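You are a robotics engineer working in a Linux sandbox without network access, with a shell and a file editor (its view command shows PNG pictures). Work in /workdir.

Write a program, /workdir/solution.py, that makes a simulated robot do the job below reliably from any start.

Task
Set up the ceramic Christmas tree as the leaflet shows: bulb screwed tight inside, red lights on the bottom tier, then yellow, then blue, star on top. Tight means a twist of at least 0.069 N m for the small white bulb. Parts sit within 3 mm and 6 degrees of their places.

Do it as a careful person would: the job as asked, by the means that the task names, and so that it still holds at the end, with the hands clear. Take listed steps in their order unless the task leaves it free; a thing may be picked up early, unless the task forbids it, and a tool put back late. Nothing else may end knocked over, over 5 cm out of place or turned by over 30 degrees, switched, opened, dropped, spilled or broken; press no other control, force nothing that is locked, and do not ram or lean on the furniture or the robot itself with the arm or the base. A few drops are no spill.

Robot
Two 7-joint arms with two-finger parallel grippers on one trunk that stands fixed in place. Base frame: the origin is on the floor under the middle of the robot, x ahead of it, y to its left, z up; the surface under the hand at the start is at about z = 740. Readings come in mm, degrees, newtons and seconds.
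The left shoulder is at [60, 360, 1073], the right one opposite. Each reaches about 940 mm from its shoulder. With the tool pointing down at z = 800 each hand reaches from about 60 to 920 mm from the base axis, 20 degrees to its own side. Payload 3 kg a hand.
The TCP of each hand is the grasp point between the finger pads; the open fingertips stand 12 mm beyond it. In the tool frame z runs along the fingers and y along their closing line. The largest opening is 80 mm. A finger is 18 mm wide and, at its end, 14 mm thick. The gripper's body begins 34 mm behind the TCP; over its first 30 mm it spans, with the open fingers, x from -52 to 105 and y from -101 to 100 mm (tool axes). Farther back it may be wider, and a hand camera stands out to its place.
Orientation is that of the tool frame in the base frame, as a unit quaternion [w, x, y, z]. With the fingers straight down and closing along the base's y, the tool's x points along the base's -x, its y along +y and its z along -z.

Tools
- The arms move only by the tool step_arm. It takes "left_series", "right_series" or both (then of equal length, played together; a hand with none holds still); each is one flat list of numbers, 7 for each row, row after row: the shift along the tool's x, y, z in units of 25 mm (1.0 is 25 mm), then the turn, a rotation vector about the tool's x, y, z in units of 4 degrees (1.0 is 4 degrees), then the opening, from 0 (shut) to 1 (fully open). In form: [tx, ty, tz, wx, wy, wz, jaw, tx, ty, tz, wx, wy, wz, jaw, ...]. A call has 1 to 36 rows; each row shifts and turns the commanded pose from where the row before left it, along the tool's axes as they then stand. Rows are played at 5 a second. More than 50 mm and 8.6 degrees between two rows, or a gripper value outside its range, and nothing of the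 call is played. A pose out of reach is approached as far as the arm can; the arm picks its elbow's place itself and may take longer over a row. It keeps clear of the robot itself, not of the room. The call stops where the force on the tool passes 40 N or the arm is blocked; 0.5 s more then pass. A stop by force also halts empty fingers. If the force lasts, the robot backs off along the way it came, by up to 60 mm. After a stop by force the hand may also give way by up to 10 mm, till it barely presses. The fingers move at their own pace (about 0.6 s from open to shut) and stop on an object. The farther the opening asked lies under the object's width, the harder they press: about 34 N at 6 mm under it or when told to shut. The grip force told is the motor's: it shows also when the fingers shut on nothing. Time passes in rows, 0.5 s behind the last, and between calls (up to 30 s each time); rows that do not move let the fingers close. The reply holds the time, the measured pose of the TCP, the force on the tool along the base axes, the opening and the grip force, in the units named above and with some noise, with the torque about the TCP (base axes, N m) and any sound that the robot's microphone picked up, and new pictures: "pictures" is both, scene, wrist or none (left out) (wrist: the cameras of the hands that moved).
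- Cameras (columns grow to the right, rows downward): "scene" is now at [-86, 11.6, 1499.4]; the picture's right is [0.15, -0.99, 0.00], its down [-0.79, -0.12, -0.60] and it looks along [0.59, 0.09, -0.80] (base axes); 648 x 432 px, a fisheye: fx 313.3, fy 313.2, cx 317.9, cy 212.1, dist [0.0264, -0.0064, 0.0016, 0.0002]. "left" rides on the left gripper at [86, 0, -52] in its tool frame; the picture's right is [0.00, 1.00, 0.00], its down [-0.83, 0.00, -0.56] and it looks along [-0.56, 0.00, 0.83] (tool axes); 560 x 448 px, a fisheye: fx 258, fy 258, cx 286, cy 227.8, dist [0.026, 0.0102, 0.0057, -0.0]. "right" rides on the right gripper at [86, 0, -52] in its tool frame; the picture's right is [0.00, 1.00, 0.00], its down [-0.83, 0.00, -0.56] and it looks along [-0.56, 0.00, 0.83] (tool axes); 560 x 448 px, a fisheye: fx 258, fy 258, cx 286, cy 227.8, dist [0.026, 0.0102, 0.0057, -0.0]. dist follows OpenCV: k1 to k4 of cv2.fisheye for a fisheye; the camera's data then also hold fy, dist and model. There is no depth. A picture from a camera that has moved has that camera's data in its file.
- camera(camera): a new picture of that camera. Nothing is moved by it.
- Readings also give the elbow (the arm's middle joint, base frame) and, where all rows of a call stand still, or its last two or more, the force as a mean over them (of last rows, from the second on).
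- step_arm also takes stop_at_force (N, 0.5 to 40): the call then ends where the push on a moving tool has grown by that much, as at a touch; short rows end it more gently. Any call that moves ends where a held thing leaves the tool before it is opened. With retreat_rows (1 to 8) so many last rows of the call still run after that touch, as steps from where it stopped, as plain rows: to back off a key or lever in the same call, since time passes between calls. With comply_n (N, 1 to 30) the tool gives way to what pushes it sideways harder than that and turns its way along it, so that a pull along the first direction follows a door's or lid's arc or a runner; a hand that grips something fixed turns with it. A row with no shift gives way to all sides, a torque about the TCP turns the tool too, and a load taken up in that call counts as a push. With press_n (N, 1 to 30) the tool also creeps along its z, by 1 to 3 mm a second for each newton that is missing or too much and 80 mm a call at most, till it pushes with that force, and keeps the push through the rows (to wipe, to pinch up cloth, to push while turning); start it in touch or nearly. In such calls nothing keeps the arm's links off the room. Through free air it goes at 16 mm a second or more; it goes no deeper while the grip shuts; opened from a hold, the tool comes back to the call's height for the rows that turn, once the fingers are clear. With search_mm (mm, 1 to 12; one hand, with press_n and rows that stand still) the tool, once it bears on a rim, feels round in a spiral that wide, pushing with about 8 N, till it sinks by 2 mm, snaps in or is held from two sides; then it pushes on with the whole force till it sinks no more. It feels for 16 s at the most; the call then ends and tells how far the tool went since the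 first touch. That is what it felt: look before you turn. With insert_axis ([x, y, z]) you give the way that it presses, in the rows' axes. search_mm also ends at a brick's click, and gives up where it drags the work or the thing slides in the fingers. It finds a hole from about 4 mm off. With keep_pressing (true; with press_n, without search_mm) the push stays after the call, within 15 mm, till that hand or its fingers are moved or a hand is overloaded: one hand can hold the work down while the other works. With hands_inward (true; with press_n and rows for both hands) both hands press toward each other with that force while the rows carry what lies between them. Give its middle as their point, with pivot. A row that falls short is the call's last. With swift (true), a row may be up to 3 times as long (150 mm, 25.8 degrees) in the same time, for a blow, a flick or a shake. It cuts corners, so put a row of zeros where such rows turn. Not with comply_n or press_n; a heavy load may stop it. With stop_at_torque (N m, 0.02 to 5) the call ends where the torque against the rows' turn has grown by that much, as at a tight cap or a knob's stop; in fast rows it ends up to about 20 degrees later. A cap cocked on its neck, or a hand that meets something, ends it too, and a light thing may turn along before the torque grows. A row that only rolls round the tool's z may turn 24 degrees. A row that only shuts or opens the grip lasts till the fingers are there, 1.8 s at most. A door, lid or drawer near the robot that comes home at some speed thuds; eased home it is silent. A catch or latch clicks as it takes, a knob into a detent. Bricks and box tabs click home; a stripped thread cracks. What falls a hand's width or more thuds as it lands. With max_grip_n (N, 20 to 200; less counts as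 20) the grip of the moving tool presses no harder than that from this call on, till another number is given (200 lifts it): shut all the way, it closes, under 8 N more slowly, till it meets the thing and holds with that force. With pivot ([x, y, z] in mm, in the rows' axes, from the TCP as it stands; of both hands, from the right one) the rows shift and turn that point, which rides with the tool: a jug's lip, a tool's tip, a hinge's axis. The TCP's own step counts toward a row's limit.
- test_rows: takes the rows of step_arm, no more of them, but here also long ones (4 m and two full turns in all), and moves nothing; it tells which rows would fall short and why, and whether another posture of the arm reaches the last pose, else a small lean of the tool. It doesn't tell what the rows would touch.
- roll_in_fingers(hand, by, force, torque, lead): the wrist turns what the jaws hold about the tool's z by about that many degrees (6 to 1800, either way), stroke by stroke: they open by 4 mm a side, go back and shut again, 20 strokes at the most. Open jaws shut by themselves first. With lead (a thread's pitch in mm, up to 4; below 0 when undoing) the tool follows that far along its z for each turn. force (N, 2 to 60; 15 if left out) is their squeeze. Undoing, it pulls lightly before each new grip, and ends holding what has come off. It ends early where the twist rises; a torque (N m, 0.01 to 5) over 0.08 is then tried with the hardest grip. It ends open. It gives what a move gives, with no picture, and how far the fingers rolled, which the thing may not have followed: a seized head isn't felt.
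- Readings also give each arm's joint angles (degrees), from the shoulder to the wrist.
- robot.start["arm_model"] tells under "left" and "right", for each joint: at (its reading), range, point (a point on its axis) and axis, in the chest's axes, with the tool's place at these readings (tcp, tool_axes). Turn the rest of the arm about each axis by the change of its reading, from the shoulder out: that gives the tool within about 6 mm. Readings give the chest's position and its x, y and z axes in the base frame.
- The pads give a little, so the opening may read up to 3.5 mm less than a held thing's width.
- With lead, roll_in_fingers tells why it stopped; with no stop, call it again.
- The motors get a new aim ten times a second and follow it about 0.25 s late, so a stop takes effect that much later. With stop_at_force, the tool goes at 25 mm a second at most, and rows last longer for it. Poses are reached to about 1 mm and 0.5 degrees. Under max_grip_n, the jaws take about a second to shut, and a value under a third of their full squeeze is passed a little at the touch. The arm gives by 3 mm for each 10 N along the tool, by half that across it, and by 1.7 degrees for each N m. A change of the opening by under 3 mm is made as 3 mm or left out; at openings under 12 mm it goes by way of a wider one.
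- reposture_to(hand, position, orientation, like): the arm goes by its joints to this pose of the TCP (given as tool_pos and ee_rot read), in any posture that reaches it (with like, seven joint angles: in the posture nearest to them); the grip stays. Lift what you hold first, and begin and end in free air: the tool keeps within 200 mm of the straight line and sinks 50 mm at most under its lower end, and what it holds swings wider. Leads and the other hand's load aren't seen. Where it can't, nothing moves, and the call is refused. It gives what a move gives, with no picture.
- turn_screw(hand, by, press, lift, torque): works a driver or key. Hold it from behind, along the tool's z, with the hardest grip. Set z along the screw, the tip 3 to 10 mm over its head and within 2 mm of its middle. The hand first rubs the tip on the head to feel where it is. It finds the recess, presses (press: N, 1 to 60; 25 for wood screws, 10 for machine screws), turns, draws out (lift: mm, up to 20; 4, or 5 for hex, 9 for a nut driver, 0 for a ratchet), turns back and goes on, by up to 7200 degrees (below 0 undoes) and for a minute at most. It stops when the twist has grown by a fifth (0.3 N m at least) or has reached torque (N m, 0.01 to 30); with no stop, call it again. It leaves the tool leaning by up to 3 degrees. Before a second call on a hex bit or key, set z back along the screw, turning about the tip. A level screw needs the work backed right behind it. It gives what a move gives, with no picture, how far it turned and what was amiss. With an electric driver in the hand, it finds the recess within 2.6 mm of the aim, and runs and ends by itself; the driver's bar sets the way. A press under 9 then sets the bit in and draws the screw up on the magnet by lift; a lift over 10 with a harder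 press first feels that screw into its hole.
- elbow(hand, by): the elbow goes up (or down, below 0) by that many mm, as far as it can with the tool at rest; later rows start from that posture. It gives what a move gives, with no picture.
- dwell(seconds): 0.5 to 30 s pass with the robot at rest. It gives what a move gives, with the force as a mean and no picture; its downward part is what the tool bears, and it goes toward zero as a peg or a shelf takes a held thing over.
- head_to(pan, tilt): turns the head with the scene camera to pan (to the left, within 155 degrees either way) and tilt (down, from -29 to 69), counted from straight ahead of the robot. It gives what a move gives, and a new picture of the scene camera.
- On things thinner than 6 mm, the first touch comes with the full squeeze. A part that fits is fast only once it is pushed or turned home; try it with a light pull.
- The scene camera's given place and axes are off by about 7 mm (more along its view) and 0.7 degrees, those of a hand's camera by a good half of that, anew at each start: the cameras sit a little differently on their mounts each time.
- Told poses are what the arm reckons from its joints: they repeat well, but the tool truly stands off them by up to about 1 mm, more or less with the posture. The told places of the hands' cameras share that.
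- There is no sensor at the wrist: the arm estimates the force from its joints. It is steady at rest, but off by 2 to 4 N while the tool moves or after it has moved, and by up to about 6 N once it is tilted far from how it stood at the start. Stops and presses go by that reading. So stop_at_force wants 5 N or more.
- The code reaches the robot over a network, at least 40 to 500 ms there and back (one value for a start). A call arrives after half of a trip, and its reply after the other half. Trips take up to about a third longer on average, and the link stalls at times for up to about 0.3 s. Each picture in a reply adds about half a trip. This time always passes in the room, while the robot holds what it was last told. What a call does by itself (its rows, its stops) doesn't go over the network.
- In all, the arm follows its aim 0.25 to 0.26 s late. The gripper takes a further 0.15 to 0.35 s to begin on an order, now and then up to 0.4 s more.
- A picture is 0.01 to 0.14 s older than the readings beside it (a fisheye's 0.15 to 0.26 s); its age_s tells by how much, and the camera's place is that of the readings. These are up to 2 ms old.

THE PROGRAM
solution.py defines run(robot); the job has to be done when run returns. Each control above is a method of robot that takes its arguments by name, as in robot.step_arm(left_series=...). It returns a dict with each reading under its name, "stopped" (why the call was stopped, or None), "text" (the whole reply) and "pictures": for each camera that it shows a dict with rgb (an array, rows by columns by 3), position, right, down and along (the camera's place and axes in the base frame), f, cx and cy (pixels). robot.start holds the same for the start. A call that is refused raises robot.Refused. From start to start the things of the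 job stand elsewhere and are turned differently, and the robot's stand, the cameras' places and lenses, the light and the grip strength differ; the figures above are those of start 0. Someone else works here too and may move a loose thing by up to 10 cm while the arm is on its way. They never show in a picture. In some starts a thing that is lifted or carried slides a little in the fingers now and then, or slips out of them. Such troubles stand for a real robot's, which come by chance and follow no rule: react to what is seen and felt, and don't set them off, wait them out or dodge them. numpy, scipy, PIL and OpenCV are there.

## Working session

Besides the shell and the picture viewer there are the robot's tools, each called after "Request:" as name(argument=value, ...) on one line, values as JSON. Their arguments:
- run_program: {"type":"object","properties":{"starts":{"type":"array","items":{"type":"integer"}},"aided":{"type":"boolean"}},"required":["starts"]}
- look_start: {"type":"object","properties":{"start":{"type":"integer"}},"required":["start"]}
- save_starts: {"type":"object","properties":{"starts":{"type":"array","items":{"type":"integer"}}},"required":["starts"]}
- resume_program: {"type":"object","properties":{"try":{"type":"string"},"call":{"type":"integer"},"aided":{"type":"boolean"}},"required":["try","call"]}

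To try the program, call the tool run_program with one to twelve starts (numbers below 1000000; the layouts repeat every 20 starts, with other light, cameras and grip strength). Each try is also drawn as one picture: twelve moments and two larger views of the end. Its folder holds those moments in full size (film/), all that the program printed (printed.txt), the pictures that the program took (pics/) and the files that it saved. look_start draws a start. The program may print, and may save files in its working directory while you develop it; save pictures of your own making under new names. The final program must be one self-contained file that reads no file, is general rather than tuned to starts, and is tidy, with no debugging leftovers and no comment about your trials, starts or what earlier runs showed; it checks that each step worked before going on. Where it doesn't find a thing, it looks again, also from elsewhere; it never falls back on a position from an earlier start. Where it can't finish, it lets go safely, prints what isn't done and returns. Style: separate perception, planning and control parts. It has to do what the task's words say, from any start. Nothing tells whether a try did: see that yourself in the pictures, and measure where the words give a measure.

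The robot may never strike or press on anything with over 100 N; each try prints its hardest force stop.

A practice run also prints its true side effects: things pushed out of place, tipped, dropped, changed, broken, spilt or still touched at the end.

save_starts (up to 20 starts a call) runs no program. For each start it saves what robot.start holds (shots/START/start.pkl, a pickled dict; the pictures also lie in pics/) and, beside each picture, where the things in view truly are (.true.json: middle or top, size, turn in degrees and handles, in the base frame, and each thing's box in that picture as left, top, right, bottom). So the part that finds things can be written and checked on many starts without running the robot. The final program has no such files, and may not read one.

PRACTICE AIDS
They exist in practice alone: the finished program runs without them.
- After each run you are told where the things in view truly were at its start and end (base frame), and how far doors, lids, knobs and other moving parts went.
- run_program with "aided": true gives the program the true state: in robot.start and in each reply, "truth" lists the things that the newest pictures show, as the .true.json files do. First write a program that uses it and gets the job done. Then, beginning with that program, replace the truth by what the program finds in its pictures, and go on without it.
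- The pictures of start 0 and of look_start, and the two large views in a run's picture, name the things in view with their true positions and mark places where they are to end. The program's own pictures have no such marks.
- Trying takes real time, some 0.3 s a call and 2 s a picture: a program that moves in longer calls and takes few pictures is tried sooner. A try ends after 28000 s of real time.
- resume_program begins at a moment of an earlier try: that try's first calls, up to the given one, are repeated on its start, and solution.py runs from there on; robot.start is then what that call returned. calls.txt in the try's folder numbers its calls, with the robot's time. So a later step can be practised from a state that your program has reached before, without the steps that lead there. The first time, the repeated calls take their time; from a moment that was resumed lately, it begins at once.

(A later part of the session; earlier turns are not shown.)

View /workdir/dev/a.png

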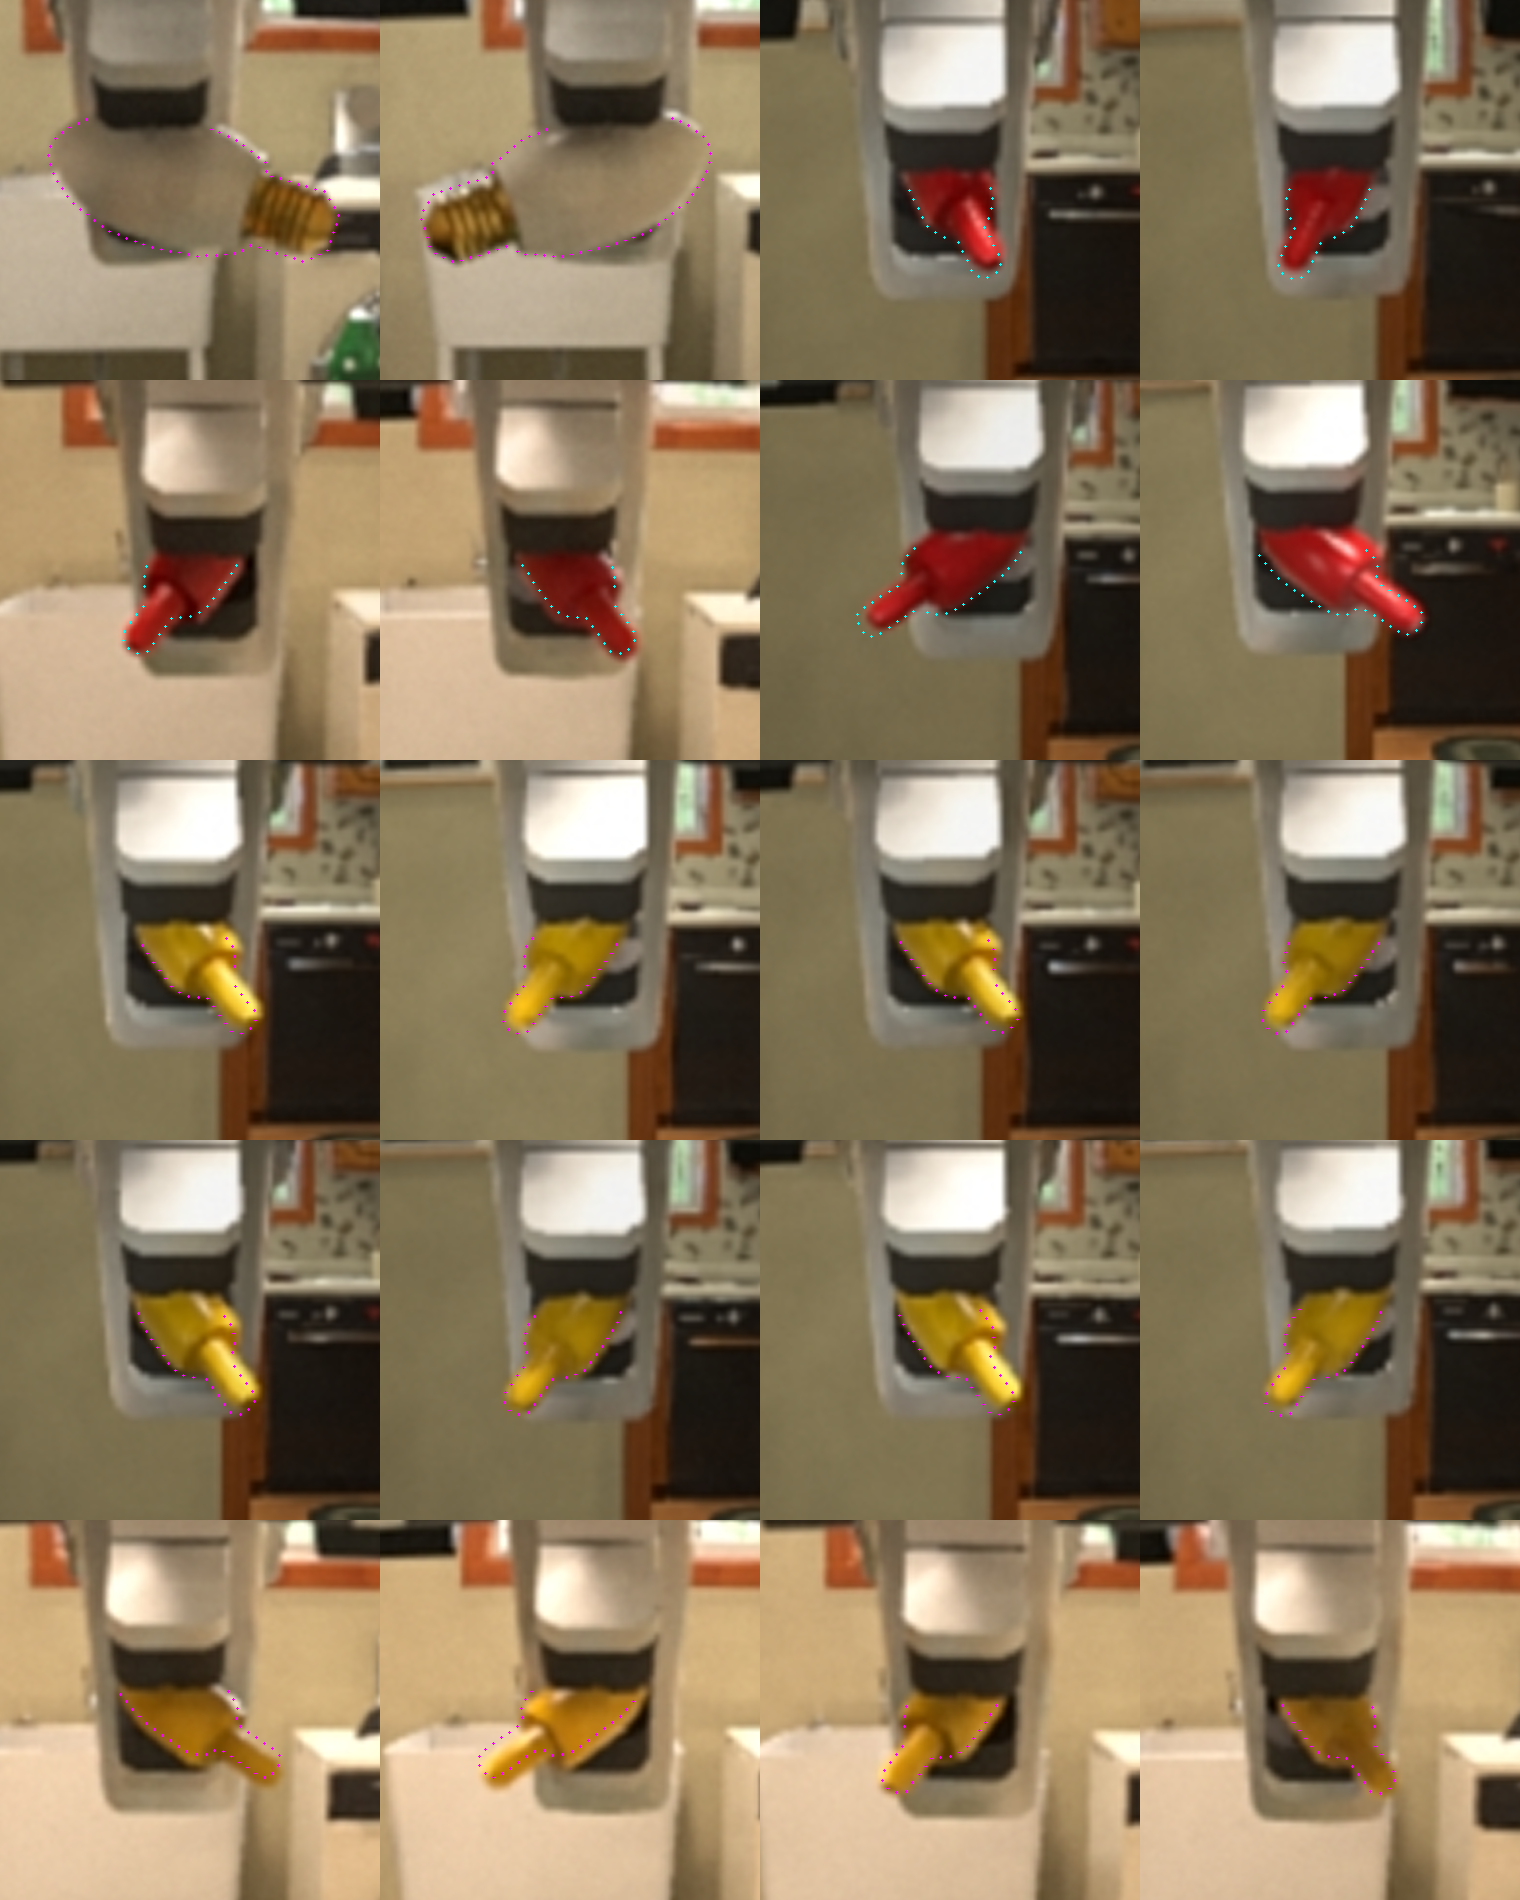

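```bash
cd /workdir/dev; wc -l src/*.py; cat src/00_head.py src/10_geometry.py src/20_things.py
```

```text
   19 src/00_head.py
  204 src/10_geometry.py
  123 src/20_things.py
  245 src/30_perception.py
  409 src/32_finding.py
  199 src/40_planning.py
  266 src/42_grips.py
  136 src/50_control.py
  292 src/55_skills.py
  138 src/60_job.py
 2031 total
"""Sets up the ceramic Christmas tree: bulb, tree, red, yellow and blue lights, star.

Lengths are in mm and angles in degrees. The file has five parts: geometry and the
shapes of the things, perception, planning, control, and the job that ties them together.
"""
import collections
import copy
import itertools

import cv2
import numpy as np
from scipy import ndimage
from scipy.spatial.transform import Rotation


class Setback(Exception):
    """A step did not work; it may be tried again after another look."""


# ======================================================================================
# Geometry
# ======================================================================================

X, Y, Z = np.eye(3)


def unit(v):
    return v / (np.linalg.norm(v, axis=-1, keepdims=True) + 1e-12)


def turn(axis, angle=1.0):
    return Rotation.from_rotvec(np.asarray(axis, float) * angle, degrees=True).as_matrix()


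def angle_between(a, b):
    return np.degrees(np.arccos(np.clip(unit(a) @ unit(b), -1, 1)))


def heading_of(v):
    return np.degrees(np.arctan2(v[1], v[0]))


def flat_distance(a, b):
    return np.hypot(a[0] - b[0], a[1] - b[1])


def ramp(values, low, high):
    return np.clip((values - low) / (high - low), 0, 1)


def grid(*axes):
    """All combinations of the values, one per row."""
    return np.stack(np.meshgrid(*axes, indexing="ij"), -1).reshape(-1, len(axes)).astype(float)


def ring(radius, height, count=20, first=0.0):
    a = np.radians(first + np.arange(count) * 360 / count)
    return np.stack([radius * np.cos(a), radius * np.sin(a), np.full(count, height)], 1)


class Pose:
    """A frame: its origin p and its axes, the columns of R."""

    def __init__(self, p=(0, 0, 0), R=np.eye(3)):
        self.p, self.R = np.array(p, float), np.array(R, float)

    @classmethod
    def along(cls, p, axis):
        """The frame whose z is the axis and whose y is level."""
        axis = unit(axis)
        y = Y if axis[2] > 0.9999 else unit(np.cross(axis, Z))
        return cls(p, np.stack([np.cross(y, axis), y, axis], 1))

    @property
    def axis(self):
        return self.R[:, 2]

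    @property
    def tilt(self):
        return angle_between(self.axis, Z)

    def __matmul__(self, other):
        return Pose(self.apply(other.p), self.R @ other.R)

    def inverse(self):
        return Pose(-self.R.T @ self.p, self.R.T)

    def apply(self, points):
        return np.asarray(points, float) @ self.R.T + self.p

    def local(self, points):
        return (np.asarray(points, float) - self.p) @ self.R

    def moved(self, shift):
        """Shifted along the base axes."""
        return Pose(self.p + shift, self.R)

    def stepped(self, shift=(0, 0, 0), rotation=(0, 0, 0)):
        """Shifted along and turned about its own axes."""
        return self @ Pose(shift, turn(rotation))

    def step_to(self, other):
        """The shift and the rotation vector, in its own axes, that lead to the other pose."""
        rotation = Rotation.from_matrix(self.R.T @ other.R).as_rotvec(degrees=True)
        return self.local(other.p), rotation

    def path_to(self, other, shift_step, turn_step):
        """Evenly spaced poses up to and with the other one."""
        shift, rotation = self.step_to(other)
        count = 1 + int(max(np.linalg.norm(shift) / shift_step,
                            np.linalg.norm(rotation) / turn_step))
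        return [self.stepped(shift * k / count, rotation * k / count) for k in range(1, count + 1)]


class Shape:
    """A solid with convex pieces (sets of points) and a distance(points)."""

    def hides(self, eye, points):
        """Which of the points lie behind it, as seen from the eye."""
        ways, left = unit(eye - points), np.linalg.norm(eye - points, axis=1)
        points, hidden = points.copy(), np.zeros(len(points), bool)
        while len(live := np.flatnonzero((left > 0) & ~hidden)):
            gaps = self.distance(points[live])
            hidden[live] = gaps < 0
            points[live] += np.maximum(gaps, 3)[:, None] * ways[live]
            left[live] -= np.maximum(gaps, 3)
        return hidden


class Block(Shape):
    """A box, between two corners."""

    def __init__(self, low, high, frame=Pose()):
        self.low, self.high = np.minimum(low, high), np.maximum(low, high)
        self.frame = frame
        self.pieces = [frame.apply(grid(*zip(self.low, self.high)))]

    def distance(self, points):
        local = self.frame.local(points)
        outside = np.maximum(self.low - local, local - self.high)
        return np.linalg.norm(np.maximum(outside, 0), axis=-1) + np.minimum(outside.max(-1), 0)

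    def hides(self, eye, points):
        eye = self.frame.local(eye)
        ways = self.frame.local(points) - eye + 1e-9
        low, high = (self.low - eye) / ways, (self.high - eye) / ways
        enters, leaves = np.minimum(low, high).max(-1), np.maximum(low, high).min(-1)
        return (enters < leaves) & (enters < 1) & (leaves > 0)

    def surface(self, spacing):
        points = grid(*[np.linspace(a, b, 2 + int((b - a) / spacing))
                        for a, b in zip(self.low, self.high)])
        return self.frame.apply(points[((points == self.low) | (points == self.high)).any(1)])


class Lathe(Shape):
    """A solid of revolution about z, made of convex sections of (radius, height) points."""

    BORDER = 30

    def __init__(self, *sections):
        self.pieces = [np.vstack([ring(r, h, 20 if r < 15 else 40) for r, h in section])
                       for section in sections]
        radius, self.height = np.vstack(sections).max(0)
        self.cell = 0.2 if radius < 15 else 0.5
        size = np.array([self.height + 2 * self.BORDER, radius + self.BORDER]) / self.cell
        solid = np.zeros(size.astype(int), np.uint8)
        for section in sections:
            outline = np.array([(0, section[0][1]), *section, (0, section[-1][1])], float)
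            cv2.fillPoly(solid, [np.int32(np.round((outline + (0, self.BORDER)) / self.cell))], 1)
        self.field = self.cell * (ndimage.distance_transform_edt(1 - solid)
                                  - ndimage.distance_transform_edt(solid))

    def distance(self, points):
        at = np.stack([points[..., 2] + self.BORDER, np.hypot(points[..., 0], points[..., 1])], -1)
        cell = np.clip(at / self.cell + 0.5, 0, np.array(self.field.shape) - 1).astype(int)
        within = self.field[cell[..., 0], cell[..., 1]]
        beyond = np.linalg.norm(at - cell * self.cell, axis=-1)
        return np.where(beyond > self.cell, np.hypot(within, beyond), within)


class Union(Shape):
    """Several shapes as one; its outline may be given apart from them."""

    def __init__(self, shapes, pieces=None):
        self.shapes = shapes
        self.pieces = pieces or [piece for shape in shapes for piece in shape.pieces]

    def distance(self, points):
        return np.min([shape.distance(points) for shape in self.shapes], axis=0)


class Balls(Shape):
    def __init__(self, centres, radii):
        self.centres, self.radii = centres, radii
        self.pieces = [centres + radii[:, None], centres - radii[:, None]]

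    def distance(self, points):
        gaps = np.linalg.norm(points[..., None, :] - self.centres, axis=-1) - self.radii
        return gaps.min(-1)


class Thing:
    """A shape that stands somewhere. A floor is a thing that others rest on."""

    def __init__(self, name, shape, pose, floor=False):
        self.name, self.shape, self.pose, self.floor = name, shape, pose, floor

    def points(self):
        return self.pose.apply(np.vstack(self.shape.pieces))

    @property
    def middle(self):
        corners = np.vstack(self.shape.pieces)
        return self.pose.apply((corners.min(0) + corners.max(0)) / 2)

    def distance(self, points):
        return self.shape.distance(self.pose.local(points))

    def hides(self, eye, points):
        return self.shape.hides(self.pose.local(eye), self.pose.local(points))


# ======================================================================================
# The things of the job and the hand. A part's origin is the middle of its lower end.
# ======================================================================================

PEG = Lathe([(1.7, 0), (2.3, 0.8), (2.3, 11)],
            [(4.8, 11), (5.7, 13), (5.8, 19), (5.6, 23.5), (4.5, 28), (2.7, 31.5), (0.5, 34)])
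BULB = Lathe([(2.9, 0), (5.6, 3), (5.6, 13)],
             [(7.3, 13), (9.7, 19), (10.5, 27), (10.1, 34), (7.6, 41), (4.6, 45), (2.2, 47)])
BASE = Lathe([(62.3, 6.6), (62.4, 9), (46, 24)], [(44, 24), (48.4, 33.4)], [(29, 33), (29, 42)],
             [(62, 0), (62, 6.6)])
TREE = Lathe([(86, 0), (88, 8), (60, 35)], [(60, 35), (68, 42), (38, 75)],
             [(38, 75), (45, 84), (21, 114)], [(21, 114), (27, 120), (12.5, 150)],
             [(12.5, 150), (17.5, 156), (7, 187)])
SOCKET = Lathe([(10.1, 34), (10.1, 37.5)])
STEM_LENGTH = 11
SOCKET_HEIGHT = 38          # the mouth of the lamp socket, over the base's foot
BULB_ON_THREAD = 33         # the bulb's lower end before it is screwed in, over the base's foot
BULB_TIGHT = 25             # and afterwards
BULB_PITCH = 2.5
BULB_TORQUE = 0.1           # N m: well over what is asked, and too little to spin the base
TREE_SEAT = 34              # the tree's foot, over the base's foot
STAR_MIDDLE = 35


def star_shape():
    """A five-pointed star in the x-z plane, on a collar and a stem."""
    def corner(radius, angle, y):
        return (radius * np.sin(np.radians(angle)), y,
                STAR_MIDDLE + radius * np.cos(np.radians(angle)))

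    arms = [np.array([corner(r, a + da, side * y) for side in (-1, 1)
                      for r, da, y in ((21, 0, 2.5), (9.5, -36, 2.5), (9.5, 36, 2.5), (0, 0, 5))])
            for a in range(0, 360, 72)]
    foot = Lathe([(1.9, 0), (2.3, 0.7), (2.3, 11)], [(5, 11), (5, 25)])
    return Union([foot, Block((-20, -5, 18), (20, 5, 56))], foot.pieces + arms)


STAR = star_shape()

# The mouths of the holes in the tree's frame. The star stands along the tree's x.
HOLES = np.vstack([ring(83.3, 15.4, 5, -90), ring(60.4, 57.4, 4, 45), ring(40.6, 97.4, 3, -90),
                   [(0, 0, 186.5)]])
HOLE_PARTS = ["red"] * 5 + ["yellow"] * 4 + ["blue"] * 3 + ["star"]
COLOURS = ("red", "yellow", "blue")

# The tray's frame: the middle of its felt, with y along it and the racks toward -y.
TRAY_HEIGHT = 9
TRAY = Block((-130, -421, -TRAY_HEIGHT), (130, 421, 0))
RACKS = [Block((32, -280, 0), (58, -140, 14)), Block((-28, -330, 0), (-2, -140, 14)),
         Block((-88, -380, 0), (-62, -140, 14)), Block((30, -380, 0), (70, -340, 14)),
         Block((-90, 345, 0), (-50, 385, 16))]
TABLE_HEIGHT = 740          # roughly; the tray gives it exactly
TABLE_FRONT = 350           # how far the table surely extends from the tray's middle to the robot
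REACH_X, REACH_Y = (200, 1050), (-720, 720)
TABLE = Block((-3000, -3000, -500), (3000, 3000, 0))

# The leaflet's frame: the middle of its lower edge, with x toward its back.
LEAFLET = Union([Block((0, -210, 0), (4, 210, 297), Pose((0, 0, 5), turn(Y, 30))),
                 Block((3, -210, 0), (270, 210, 8)), Block((90, -210, 0), (220, 210, 150))])

SHAPES = {"red": PEG, "yellow": PEG, "blue": PEG, "star": STAR, "bulb": BULB, "base": BASE,
          "tree": TREE, "tray": TRAY, "leaflet": LEAFLET}

# Small parts: the height of their bulk, and the colour and the widths of the blobs they make.
BULK = {"red": 20, "yellow": 20, "blue": 20, "star": 31, "bulb": 29}
LYING_HEIGHTS = {"red": 5.8, "yellow": 5.8, "blue": 5.8, "star": 5, "bulb": 10.5}
FEATURES = {"red": "red", "yellow": "gold", "blue": "blue", "star": "gold", "bulb": "white"}
BLOB_WIDTHS = {"red": (6, 24), "yellow": (6, 24), "blue": (6, 24), "star": (12, 45),
               "bulb": (14, 36)}

# What shows of each thing: groups of pieces that may cover each other, each with its feature.
LOOKS = {"red": [[("red", piece) for piece in PEG.pieces]],
         "yellow": [[("gold", piece) for piece in PEG.pieces]],
         "blue": [[("blue", piece) for piece in PEG.pieces]],
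         "star": [[("gold", piece) for piece in STAR.pieces]],
         "bulb": [[("tan", BULB.pieces[0]), ("white", BULB.pieces[1])]],
         "base": [[("bright", piece) for piece in BASE.pieces[:3]], [("dark", SOCKET.pieces[0])]],
         "tree": [[("green", piece) for piece in TREE.pieces]],
         "tray": [[("tan", block.pieces[0])] for block in (TRAY, *RACKS)],
         "leaflet": [[("bright", LEAFLET.pieces[0])]]}

DOWN = np.diag([-1.0, 1.0, -1.0])
FULLY_OPEN = 80
FINGERTIP = 12              # beyond the TCP
CAMERA_MOUNT = Pose((86, 0, -52), turn(Y, -34.3) @ turn(Z, 90))


def pointing(heading, lean=0.0):
    """Fingers down, the camera facing the heading; a positive lean lowers the camera."""
    return turn(Z, heading) @ turn(Y, -lean) @ DOWN


def finger_blocks(opening):
    """The fingertips first, then their shanks, in the tool frame."""
    y = opening / 2
    return [Block((-x, side * (y + inner), low), (x, side * (y + outer), high))
            for x, inner, outer, low, high in ((9, 0, 14.5, -6, 12), (10, 6, 21, -14, -6),
                                               (10.5, 11, 27, -36, -14))
            for side in (-1, 1)]


# Edges of the hand that its camera sees: from, to, and the way toward the dark side. Those of a
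# finger count their y from its pad's face.
FINGER_EDGES = [((8.7, 9.26, -4), (8.7, 9.26, 7), -Y), ((8.7, 14.38, -4), (8.7, 14.38, 7), Y),
                ((8.7, 11, 9.5), (8.7, 12.7, 9.5), Z), ((9.5, 16.93, -9), (9.5, 23.46, -19), Y),
                ((10.3, 25.28, -24), (10.3, 25.28, -29), Y), ((-8.1, 2, -6.1), (-8.1, 7, -6.1), X)]
BODY_EDGE = ((14.3, 4, -34.8), (14.3, 85, -34.8), Z)

HAND_BLOCKS = [Block((-22, -101, -50), (22, 101, -34)), Block((-32, -103, -103), (32, 103, -50)),
               Block((-52, -22, -82), (-30, 22, -44)), Block((27, -12, -100), (90, 12, -66)),
               Block((-16, -13, -26), (16, 17, 4), CAMERA_MOUNT),
               Block((-44, -44, -160), (44, 44, -103)), Block((-30, -90, -160), (30, 90, -105))]


def seat(tree, hole):
    """The pose of a part that sits in the hole."""
    return tree.pose.stepped(HOLES[hole] - STEM_LENGTH * Z)


def hand_as_things(tool, opening, body=HAND_BLOCKS):
    return [Thing("hand", block, tool) for block in finger_blocks(opening) + body]
```

```bash
cd /workdir/dev; cat src/30_perception.py
```

```text
# ======================================================================================
# Perception
# ======================================================================================

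def feature_map(rgb, name):
    """How much each pixel looks like the named feature; an edge of it is a step of about 1."""
    red, green, blue = np.log(cv2.GaussianBlur(np.float32(rgb), (0, 0), 0.6) + 8).transpose(2, 0, 1)
    warm, cold = red - green, blue - green
    if name == "red":
        return ramp(warm, 0.5, 1.1)
    if name == "blue":
        return ramp(cold, 0.25, 0.65)
    if name == "gold":
        return ramp(-cold, 0.75, 1.15) * ramp(warm, -0.1, 0.1) * ramp(-warm, -1.1, -0.8)
    if name == "green":
        return ramp(-warm, 0.15, 0.4) * ramp(-cold, 0.1, 0.3)
    if name == "tan":
        return ramp(-cold, 0.22, 0.42) * ramp(warm, 0.02, 0.12)
    if name == "white":
        plain = ramp(cold, -0.35, -0.25) * ramp(-cold, -0.3, -0.15)
        ground = np.log(cv2.medianBlur(np.uint8(rgb[..., 2]), 61) + 8.0)
        return plain * ramp(blue - np.maximum(ground, np.median(blue)), 0.15, 0.4)
    if name == "pale":
        return ramp(blue - np.median(blue), 0.25, 0.55)
    if name in ("bright", "dark"):
        return np.exp(blue / 2) * (0.3 if name == "bright" else -0.3)
    if name == "colour":
        return np.stack([red, green, blue], -1)
    if name in ("hole", "near hole"):
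        spots = dark_spots(np.exp(np.minimum(red, green))) / 15
        return spots if name == "hole" else cv2.dilate(spots, np.ones((5, 5)))
    raise KeyError(name)


def dark_spots(image):
    """The least curvature of the brightness, at the scale where it is greatest."""
    answers = []
    for scale in (1.0, 1.5, 2.2, 3.2):
        smooth = cv2.GaussianBlur(image, (0, 0), scale)
        xx, xy, yy = (cv2.Sobel(smooth, -1, 2 - k, k) / 4 for k in range(3))
        answers.append(((xx + yy) / 2 - np.hypot((xx - yy) / 2, xy)) * scale ** 2)
    return np.max(answers, 0)


class View:
    """A picture of a hand's fisheye camera, with the pose it was taken from."""

    IMAGE_CIRCLE = 275

    def __init__(self, picture, tool, mount, opening):
        self.rgb, self.tool, self.opening = np.asarray(picture["rgb"]), tool, opening
        self.camera = tool @ mount
        self.focus = np.array([picture["f"], picture["fy"]])
        self.centre = np.array([picture["cx"], picture["cy"]])
        self.lens = [*np.asarray(picture["dist"])[::-1], 1]
        self.screens = hand_as_things(tool, opening, HAND_BLOCKS[:1])
        self.maps = {}

    def project(self, points):
        local = self.camera.local(points)
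        off_axis = np.hypot(local[..., 0], local[..., 1]) + 1e-9
        angle = np.arctan2(off_axis, local[..., 2])
        scale = angle * np.polyval(self.lens, angle ** 2) / off_axis
        return local[..., :2] * scale[..., None] * self.focus + self.centre

    def rays(self, pixels):
        flat = (np.asarray(pixels, float) - self.centre) / self.focus
        angle = bent = np.linalg.norm(flat, axis=-1, keepdims=True) + 1e-9
        for _ in range(6):
            angle = bent / np.polyval(self.lens, angle ** 2)
        return np.concatenate([flat / bent * np.sin(angle), np.cos(angle)], -1) @ self.camera.R.T

    def sees(self, points, others=()):
        """Which points are in the picture, and hidden neither by a hand nor by the other things."""
        pixels = self.project(points)
        seen = ((pixels > 3) & (pixels < np.subtract(self.rgb.shape[1::-1], 4))).all(-1)
        seen &= np.linalg.norm(pixels - self.centre, axis=-1) < self.IMAGE_CIRCLE
        for thing in (*self.screens, *others):
            seen[seen] = ~thing.hides(self.camera.p, points[seen])
        return seen

    def map(self, feature):
        if feature not in self.maps:
            self.maps[feature] = feature_map(self.rgb, feature)
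        return self.maps[feature]

    def sample(self, feature, pixels):
        layers = np.moveaxis(np.atleast_3d(self.map(feature)), 2, 0)
        values = [ndimage.map_coordinates(layer, [pixels[..., 1], pixels[..., 0]], order=1)
                  for layer in layers]
        return np.array(values) if len(values) > 1 else values[0]

    def normals(self, points, along):
        """Unit vectors in the picture, across the lines through the points."""
        tangents = unit(self.project(points + 0.05 * unit(along)) - self.project(points))
        return tangents[:, ::-1] * (1, -1)

    def trace(self, feature, points, normals, reach):
        """Where, along the normals, the feature ends, and how sharply it does (0 to 1)."""
        pixels, offsets = self.project(points), np.arange(-reach - 2, reach + 2.1, 0.5)
        profiles = self.sample("colour" if feature == "white" else feature,
                               pixels[:, None] + offsets[:, None] * normals[:, None])
        fall = -6 * ndimage.gaussian_filter1d(profiles, 1.5, axis=-1, order=1)
        if feature == "white":      # any change will do: white glass is dark in the hand's shadow
            change = np.linalg.norm(fall, axis=0) + 3 * np.linalg.norm(fall - fall.mean(0), axis=0)
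            fall = np.sqrt(0.01 + change) - 0.1
        best = 4 + (fall * (1 - 0.5 * (offsets / (reach + 2)) ** 2))[:, 4:-4].argmax(1)
        before, at, after = (fall[np.arange(len(best)), best + k] for k in (-1, 0, 1))
        nudge = np.clip((after - before) / np.maximum(4 * at - 2 * (before + after), 1e-6), -1, 1)
        return pixels + (offsets[best] + nudge / 2)[:, None] * normals, ramp(at, 0.15, 0.6)


def vote(views, feature, points, others=()):
    """How much of the feature the views show at the points, and how many of them see each."""
    seen = np.array([view.sees(points, others) for view in views])
    values = np.array([view.sample(feature, view.project(points)) for view in views])
    return (values * seen).sum(0) / np.maximum(seen.sum(0), 1), seen.sum(0)


# ---- Fitting models to edges

def silhouette(view, pose, pieces):
    """For each convex piece, points on its outline that no other one covers, with their normals."""
    pieces = [pose.apply(piece) for piece in pieces]
    eye = Pose.along(view.camera.p, np.vstack(pieces).mean(0) - view.camera.p)

    def flatten(points):
        local = eye.local(points)
        return local[:, :2] / np.maximum(local[:, 2:], 1)

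    loops = [piece[cv2.convexHull(np.float32(flatten(piece)), returnPoints=False).ravel()]
             for piece in pieces]
    outlines = []
    for loop in loops:
        sides = np.roll(loop, -1, 0) - loop
        lengths = np.linalg.norm(view.project(loop + sides) - view.project(loop), axis=1)
        marks = np.linspace(0, lengths.sum(), int(np.clip(lengths.sum() / 2.5, 12, 120)), False)
        position = np.interp(marks + 1e-3, np.r_[0, lengths.cumsum()], np.arange(len(loop) + 1))
        side = np.minimum(position.astype(int), len(loop) - 1)
        points = loop[side] + (position - side)[:, None] * sides[side]
        free = np.ones(len(points), bool)
        for other in (flatten(other) for other in loops if other is not loop):
            outward = unit(np.roll(other, -1, 0) - other)[:, ::-1] * (1, -1)
            outside = np.einsum("nkd,kd->nk", flatten(points)[:, None] - other, outward).max(1)
            free &= outside > 0.7 / view.focus[0]
        outlines.append((points[free], view.normals(points[free], sides[side[free]])))
    return outlines


def edges_of(name, others=()):
    """The function that lists a thing's edges in a view: feature, points and outward normals."""
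    def edges(view, pose):
        for group in LOOKS[name]:
            features, pieces = zip(*group)
            for feature, (points, normals) in zip(features, silhouette(view, pose, pieces)):
                seen = view.sees(points, others)
                yield feature, points[seen], normals[seen]
    return edges


def solve(misfit, start, spread):
    """The parameters that make the misfits small, and stray from zero by about their spread."""
    x, nudges = start / spread, 1e-3 * np.eye(len(spread))
    for _ in range(2):
        errors, *nudged = (np.concatenate(misfit((x + d) * spread)) for d in (0, *nudges))
        slopes, step = (np.transpose(nudged) - errors[:, None]) / 1e-3, np.zeros(len(x))
        for _ in range(5):
            weighted = slopes.T / np.sqrt(1 + (errors + slopes @ step) ** 2)
            step = -np.linalg.solve(weighted @ slopes + np.eye(len(x)), weighted @ errors + x)
        x = x + step
    return x * spread


def fit_edges(views, edges, place, spread, reaches=(5, 3, 2)):
    """Moves a model, set by place(parameters, view), till its edges lie on those in the views.

    Gives the parameters and the share of its edges that the views bear out. One more
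    parameter takes up the blur that makes all outlines a little wider or narrower.
    """
    def misfit(x):
        poses = {view: place(x[:-1], view) for view in views}
        return [(((view.project(poses[view].apply(points)) - found) * normals).sum(1) + x[-1])
                * sharpness * 2 for view, points, found, normals, sharpness in traces]

    x, spread = np.zeros(len(spread) + 1), np.array([*spread, 0.4])
    for reach in reaches:
        traces = []
        for view in views:
            pose = place(x[:-1], view)
            for feature, points, normals in edges(view, pose):
                found, sharpness = view.trace(feature, points, normals, reach)
                traces.append((view, pose.local(points), found, normals, sharpness))
        count = sum(len(trace[1]) for trace in traces)
        if count < 8:
            return x[:-1], 0.0
        # Neighbouring points err together: an outline counts as a few measurements only.
        x = solve(misfit, x, spread * min(1, np.sqrt(4 * len(traces) / count)))
    sharpness = np.concatenate([trace[-1] for trace in traces])
    return x[:-1], np.mean((sharpness > 0.3) & (abs(np.concatenate(misfit(x))) < 2.5 * sharpness))


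def adjusted(pose, x, pivot):
    """The pose, shifted by x[:3] and turned by x[3:6] about the pivot, in the outer frame's axes."""
    rotation = turn(x[3:6])
    return Pose(pivot + x[:3] + rotation @ (pose.p - pivot), rotation @ pose.R)


def reaches_for(views, point, errors):
    """How many pixels to search, for errors of so many mm at the point."""
    scale = max(view.focus[0] / np.linalg.norm(view.camera.p - point) for view in views)
    return [max(2, round(2 * error * scale) / 2) for error in errors]


def fit_thing(views, thing, spread, reaches=(5, 3, 2), others=()):
    """The thing's pose as the views show it, and how well they bear it out."""
    middle = thing.middle
    x, quality = fit_edges(views, edges_of(thing.name, others),
                           lambda x, view: adjusted(thing.pose, x, middle), spread, reaches)
    return adjusted(thing.pose, x, middle), quality


def fit_mount(views):
    """Where the camera sits on the hand, from views of its fingers at several openings."""
    def edges(view, pose):
        lines = [(*edge, view.opening / 2, 5) for edge in FINGER_EDGES] + [(*BODY_EDGE, 0, 4)]
        for (first, last, dark, shift, count), mirror in itertools.product(lines, (1, -1)):
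            flip = np.array([1, mirror, 1])
            points = pose.apply((np.linspace(first, last, count) + shift * Y) * flip)
            normals = view.normals(points, points[-1] - points[0])
            darker = view.project(points + 0.1 * pose.R @ (dark * flip)) - view.project(points)
            yield "bright", points, normals * np.sign((darker * normals).sum(1, keepdims=True))

    def mount(x):
        return CAMERA_MOUNT.stepped(x[:3], x[3:])

    def attempt(rough):
        x, quality = fit_edges(
            views, edges, lambda x, view: view.camera @ mount(rough + x).inverse(),
            (3, 3, 5, 0.3, 0.3, 0.3), (12, 7, 4, 2, 2))
        return mount(rough + x), quality

    return max((attempt(np.array([dx, dy, 0, 0, 0, 0]))
                for dx, dy in ((0, 0), (4, 0), (-4, 0), (0, 4), (0, -4))), key=lambda fit: fit[1])
```

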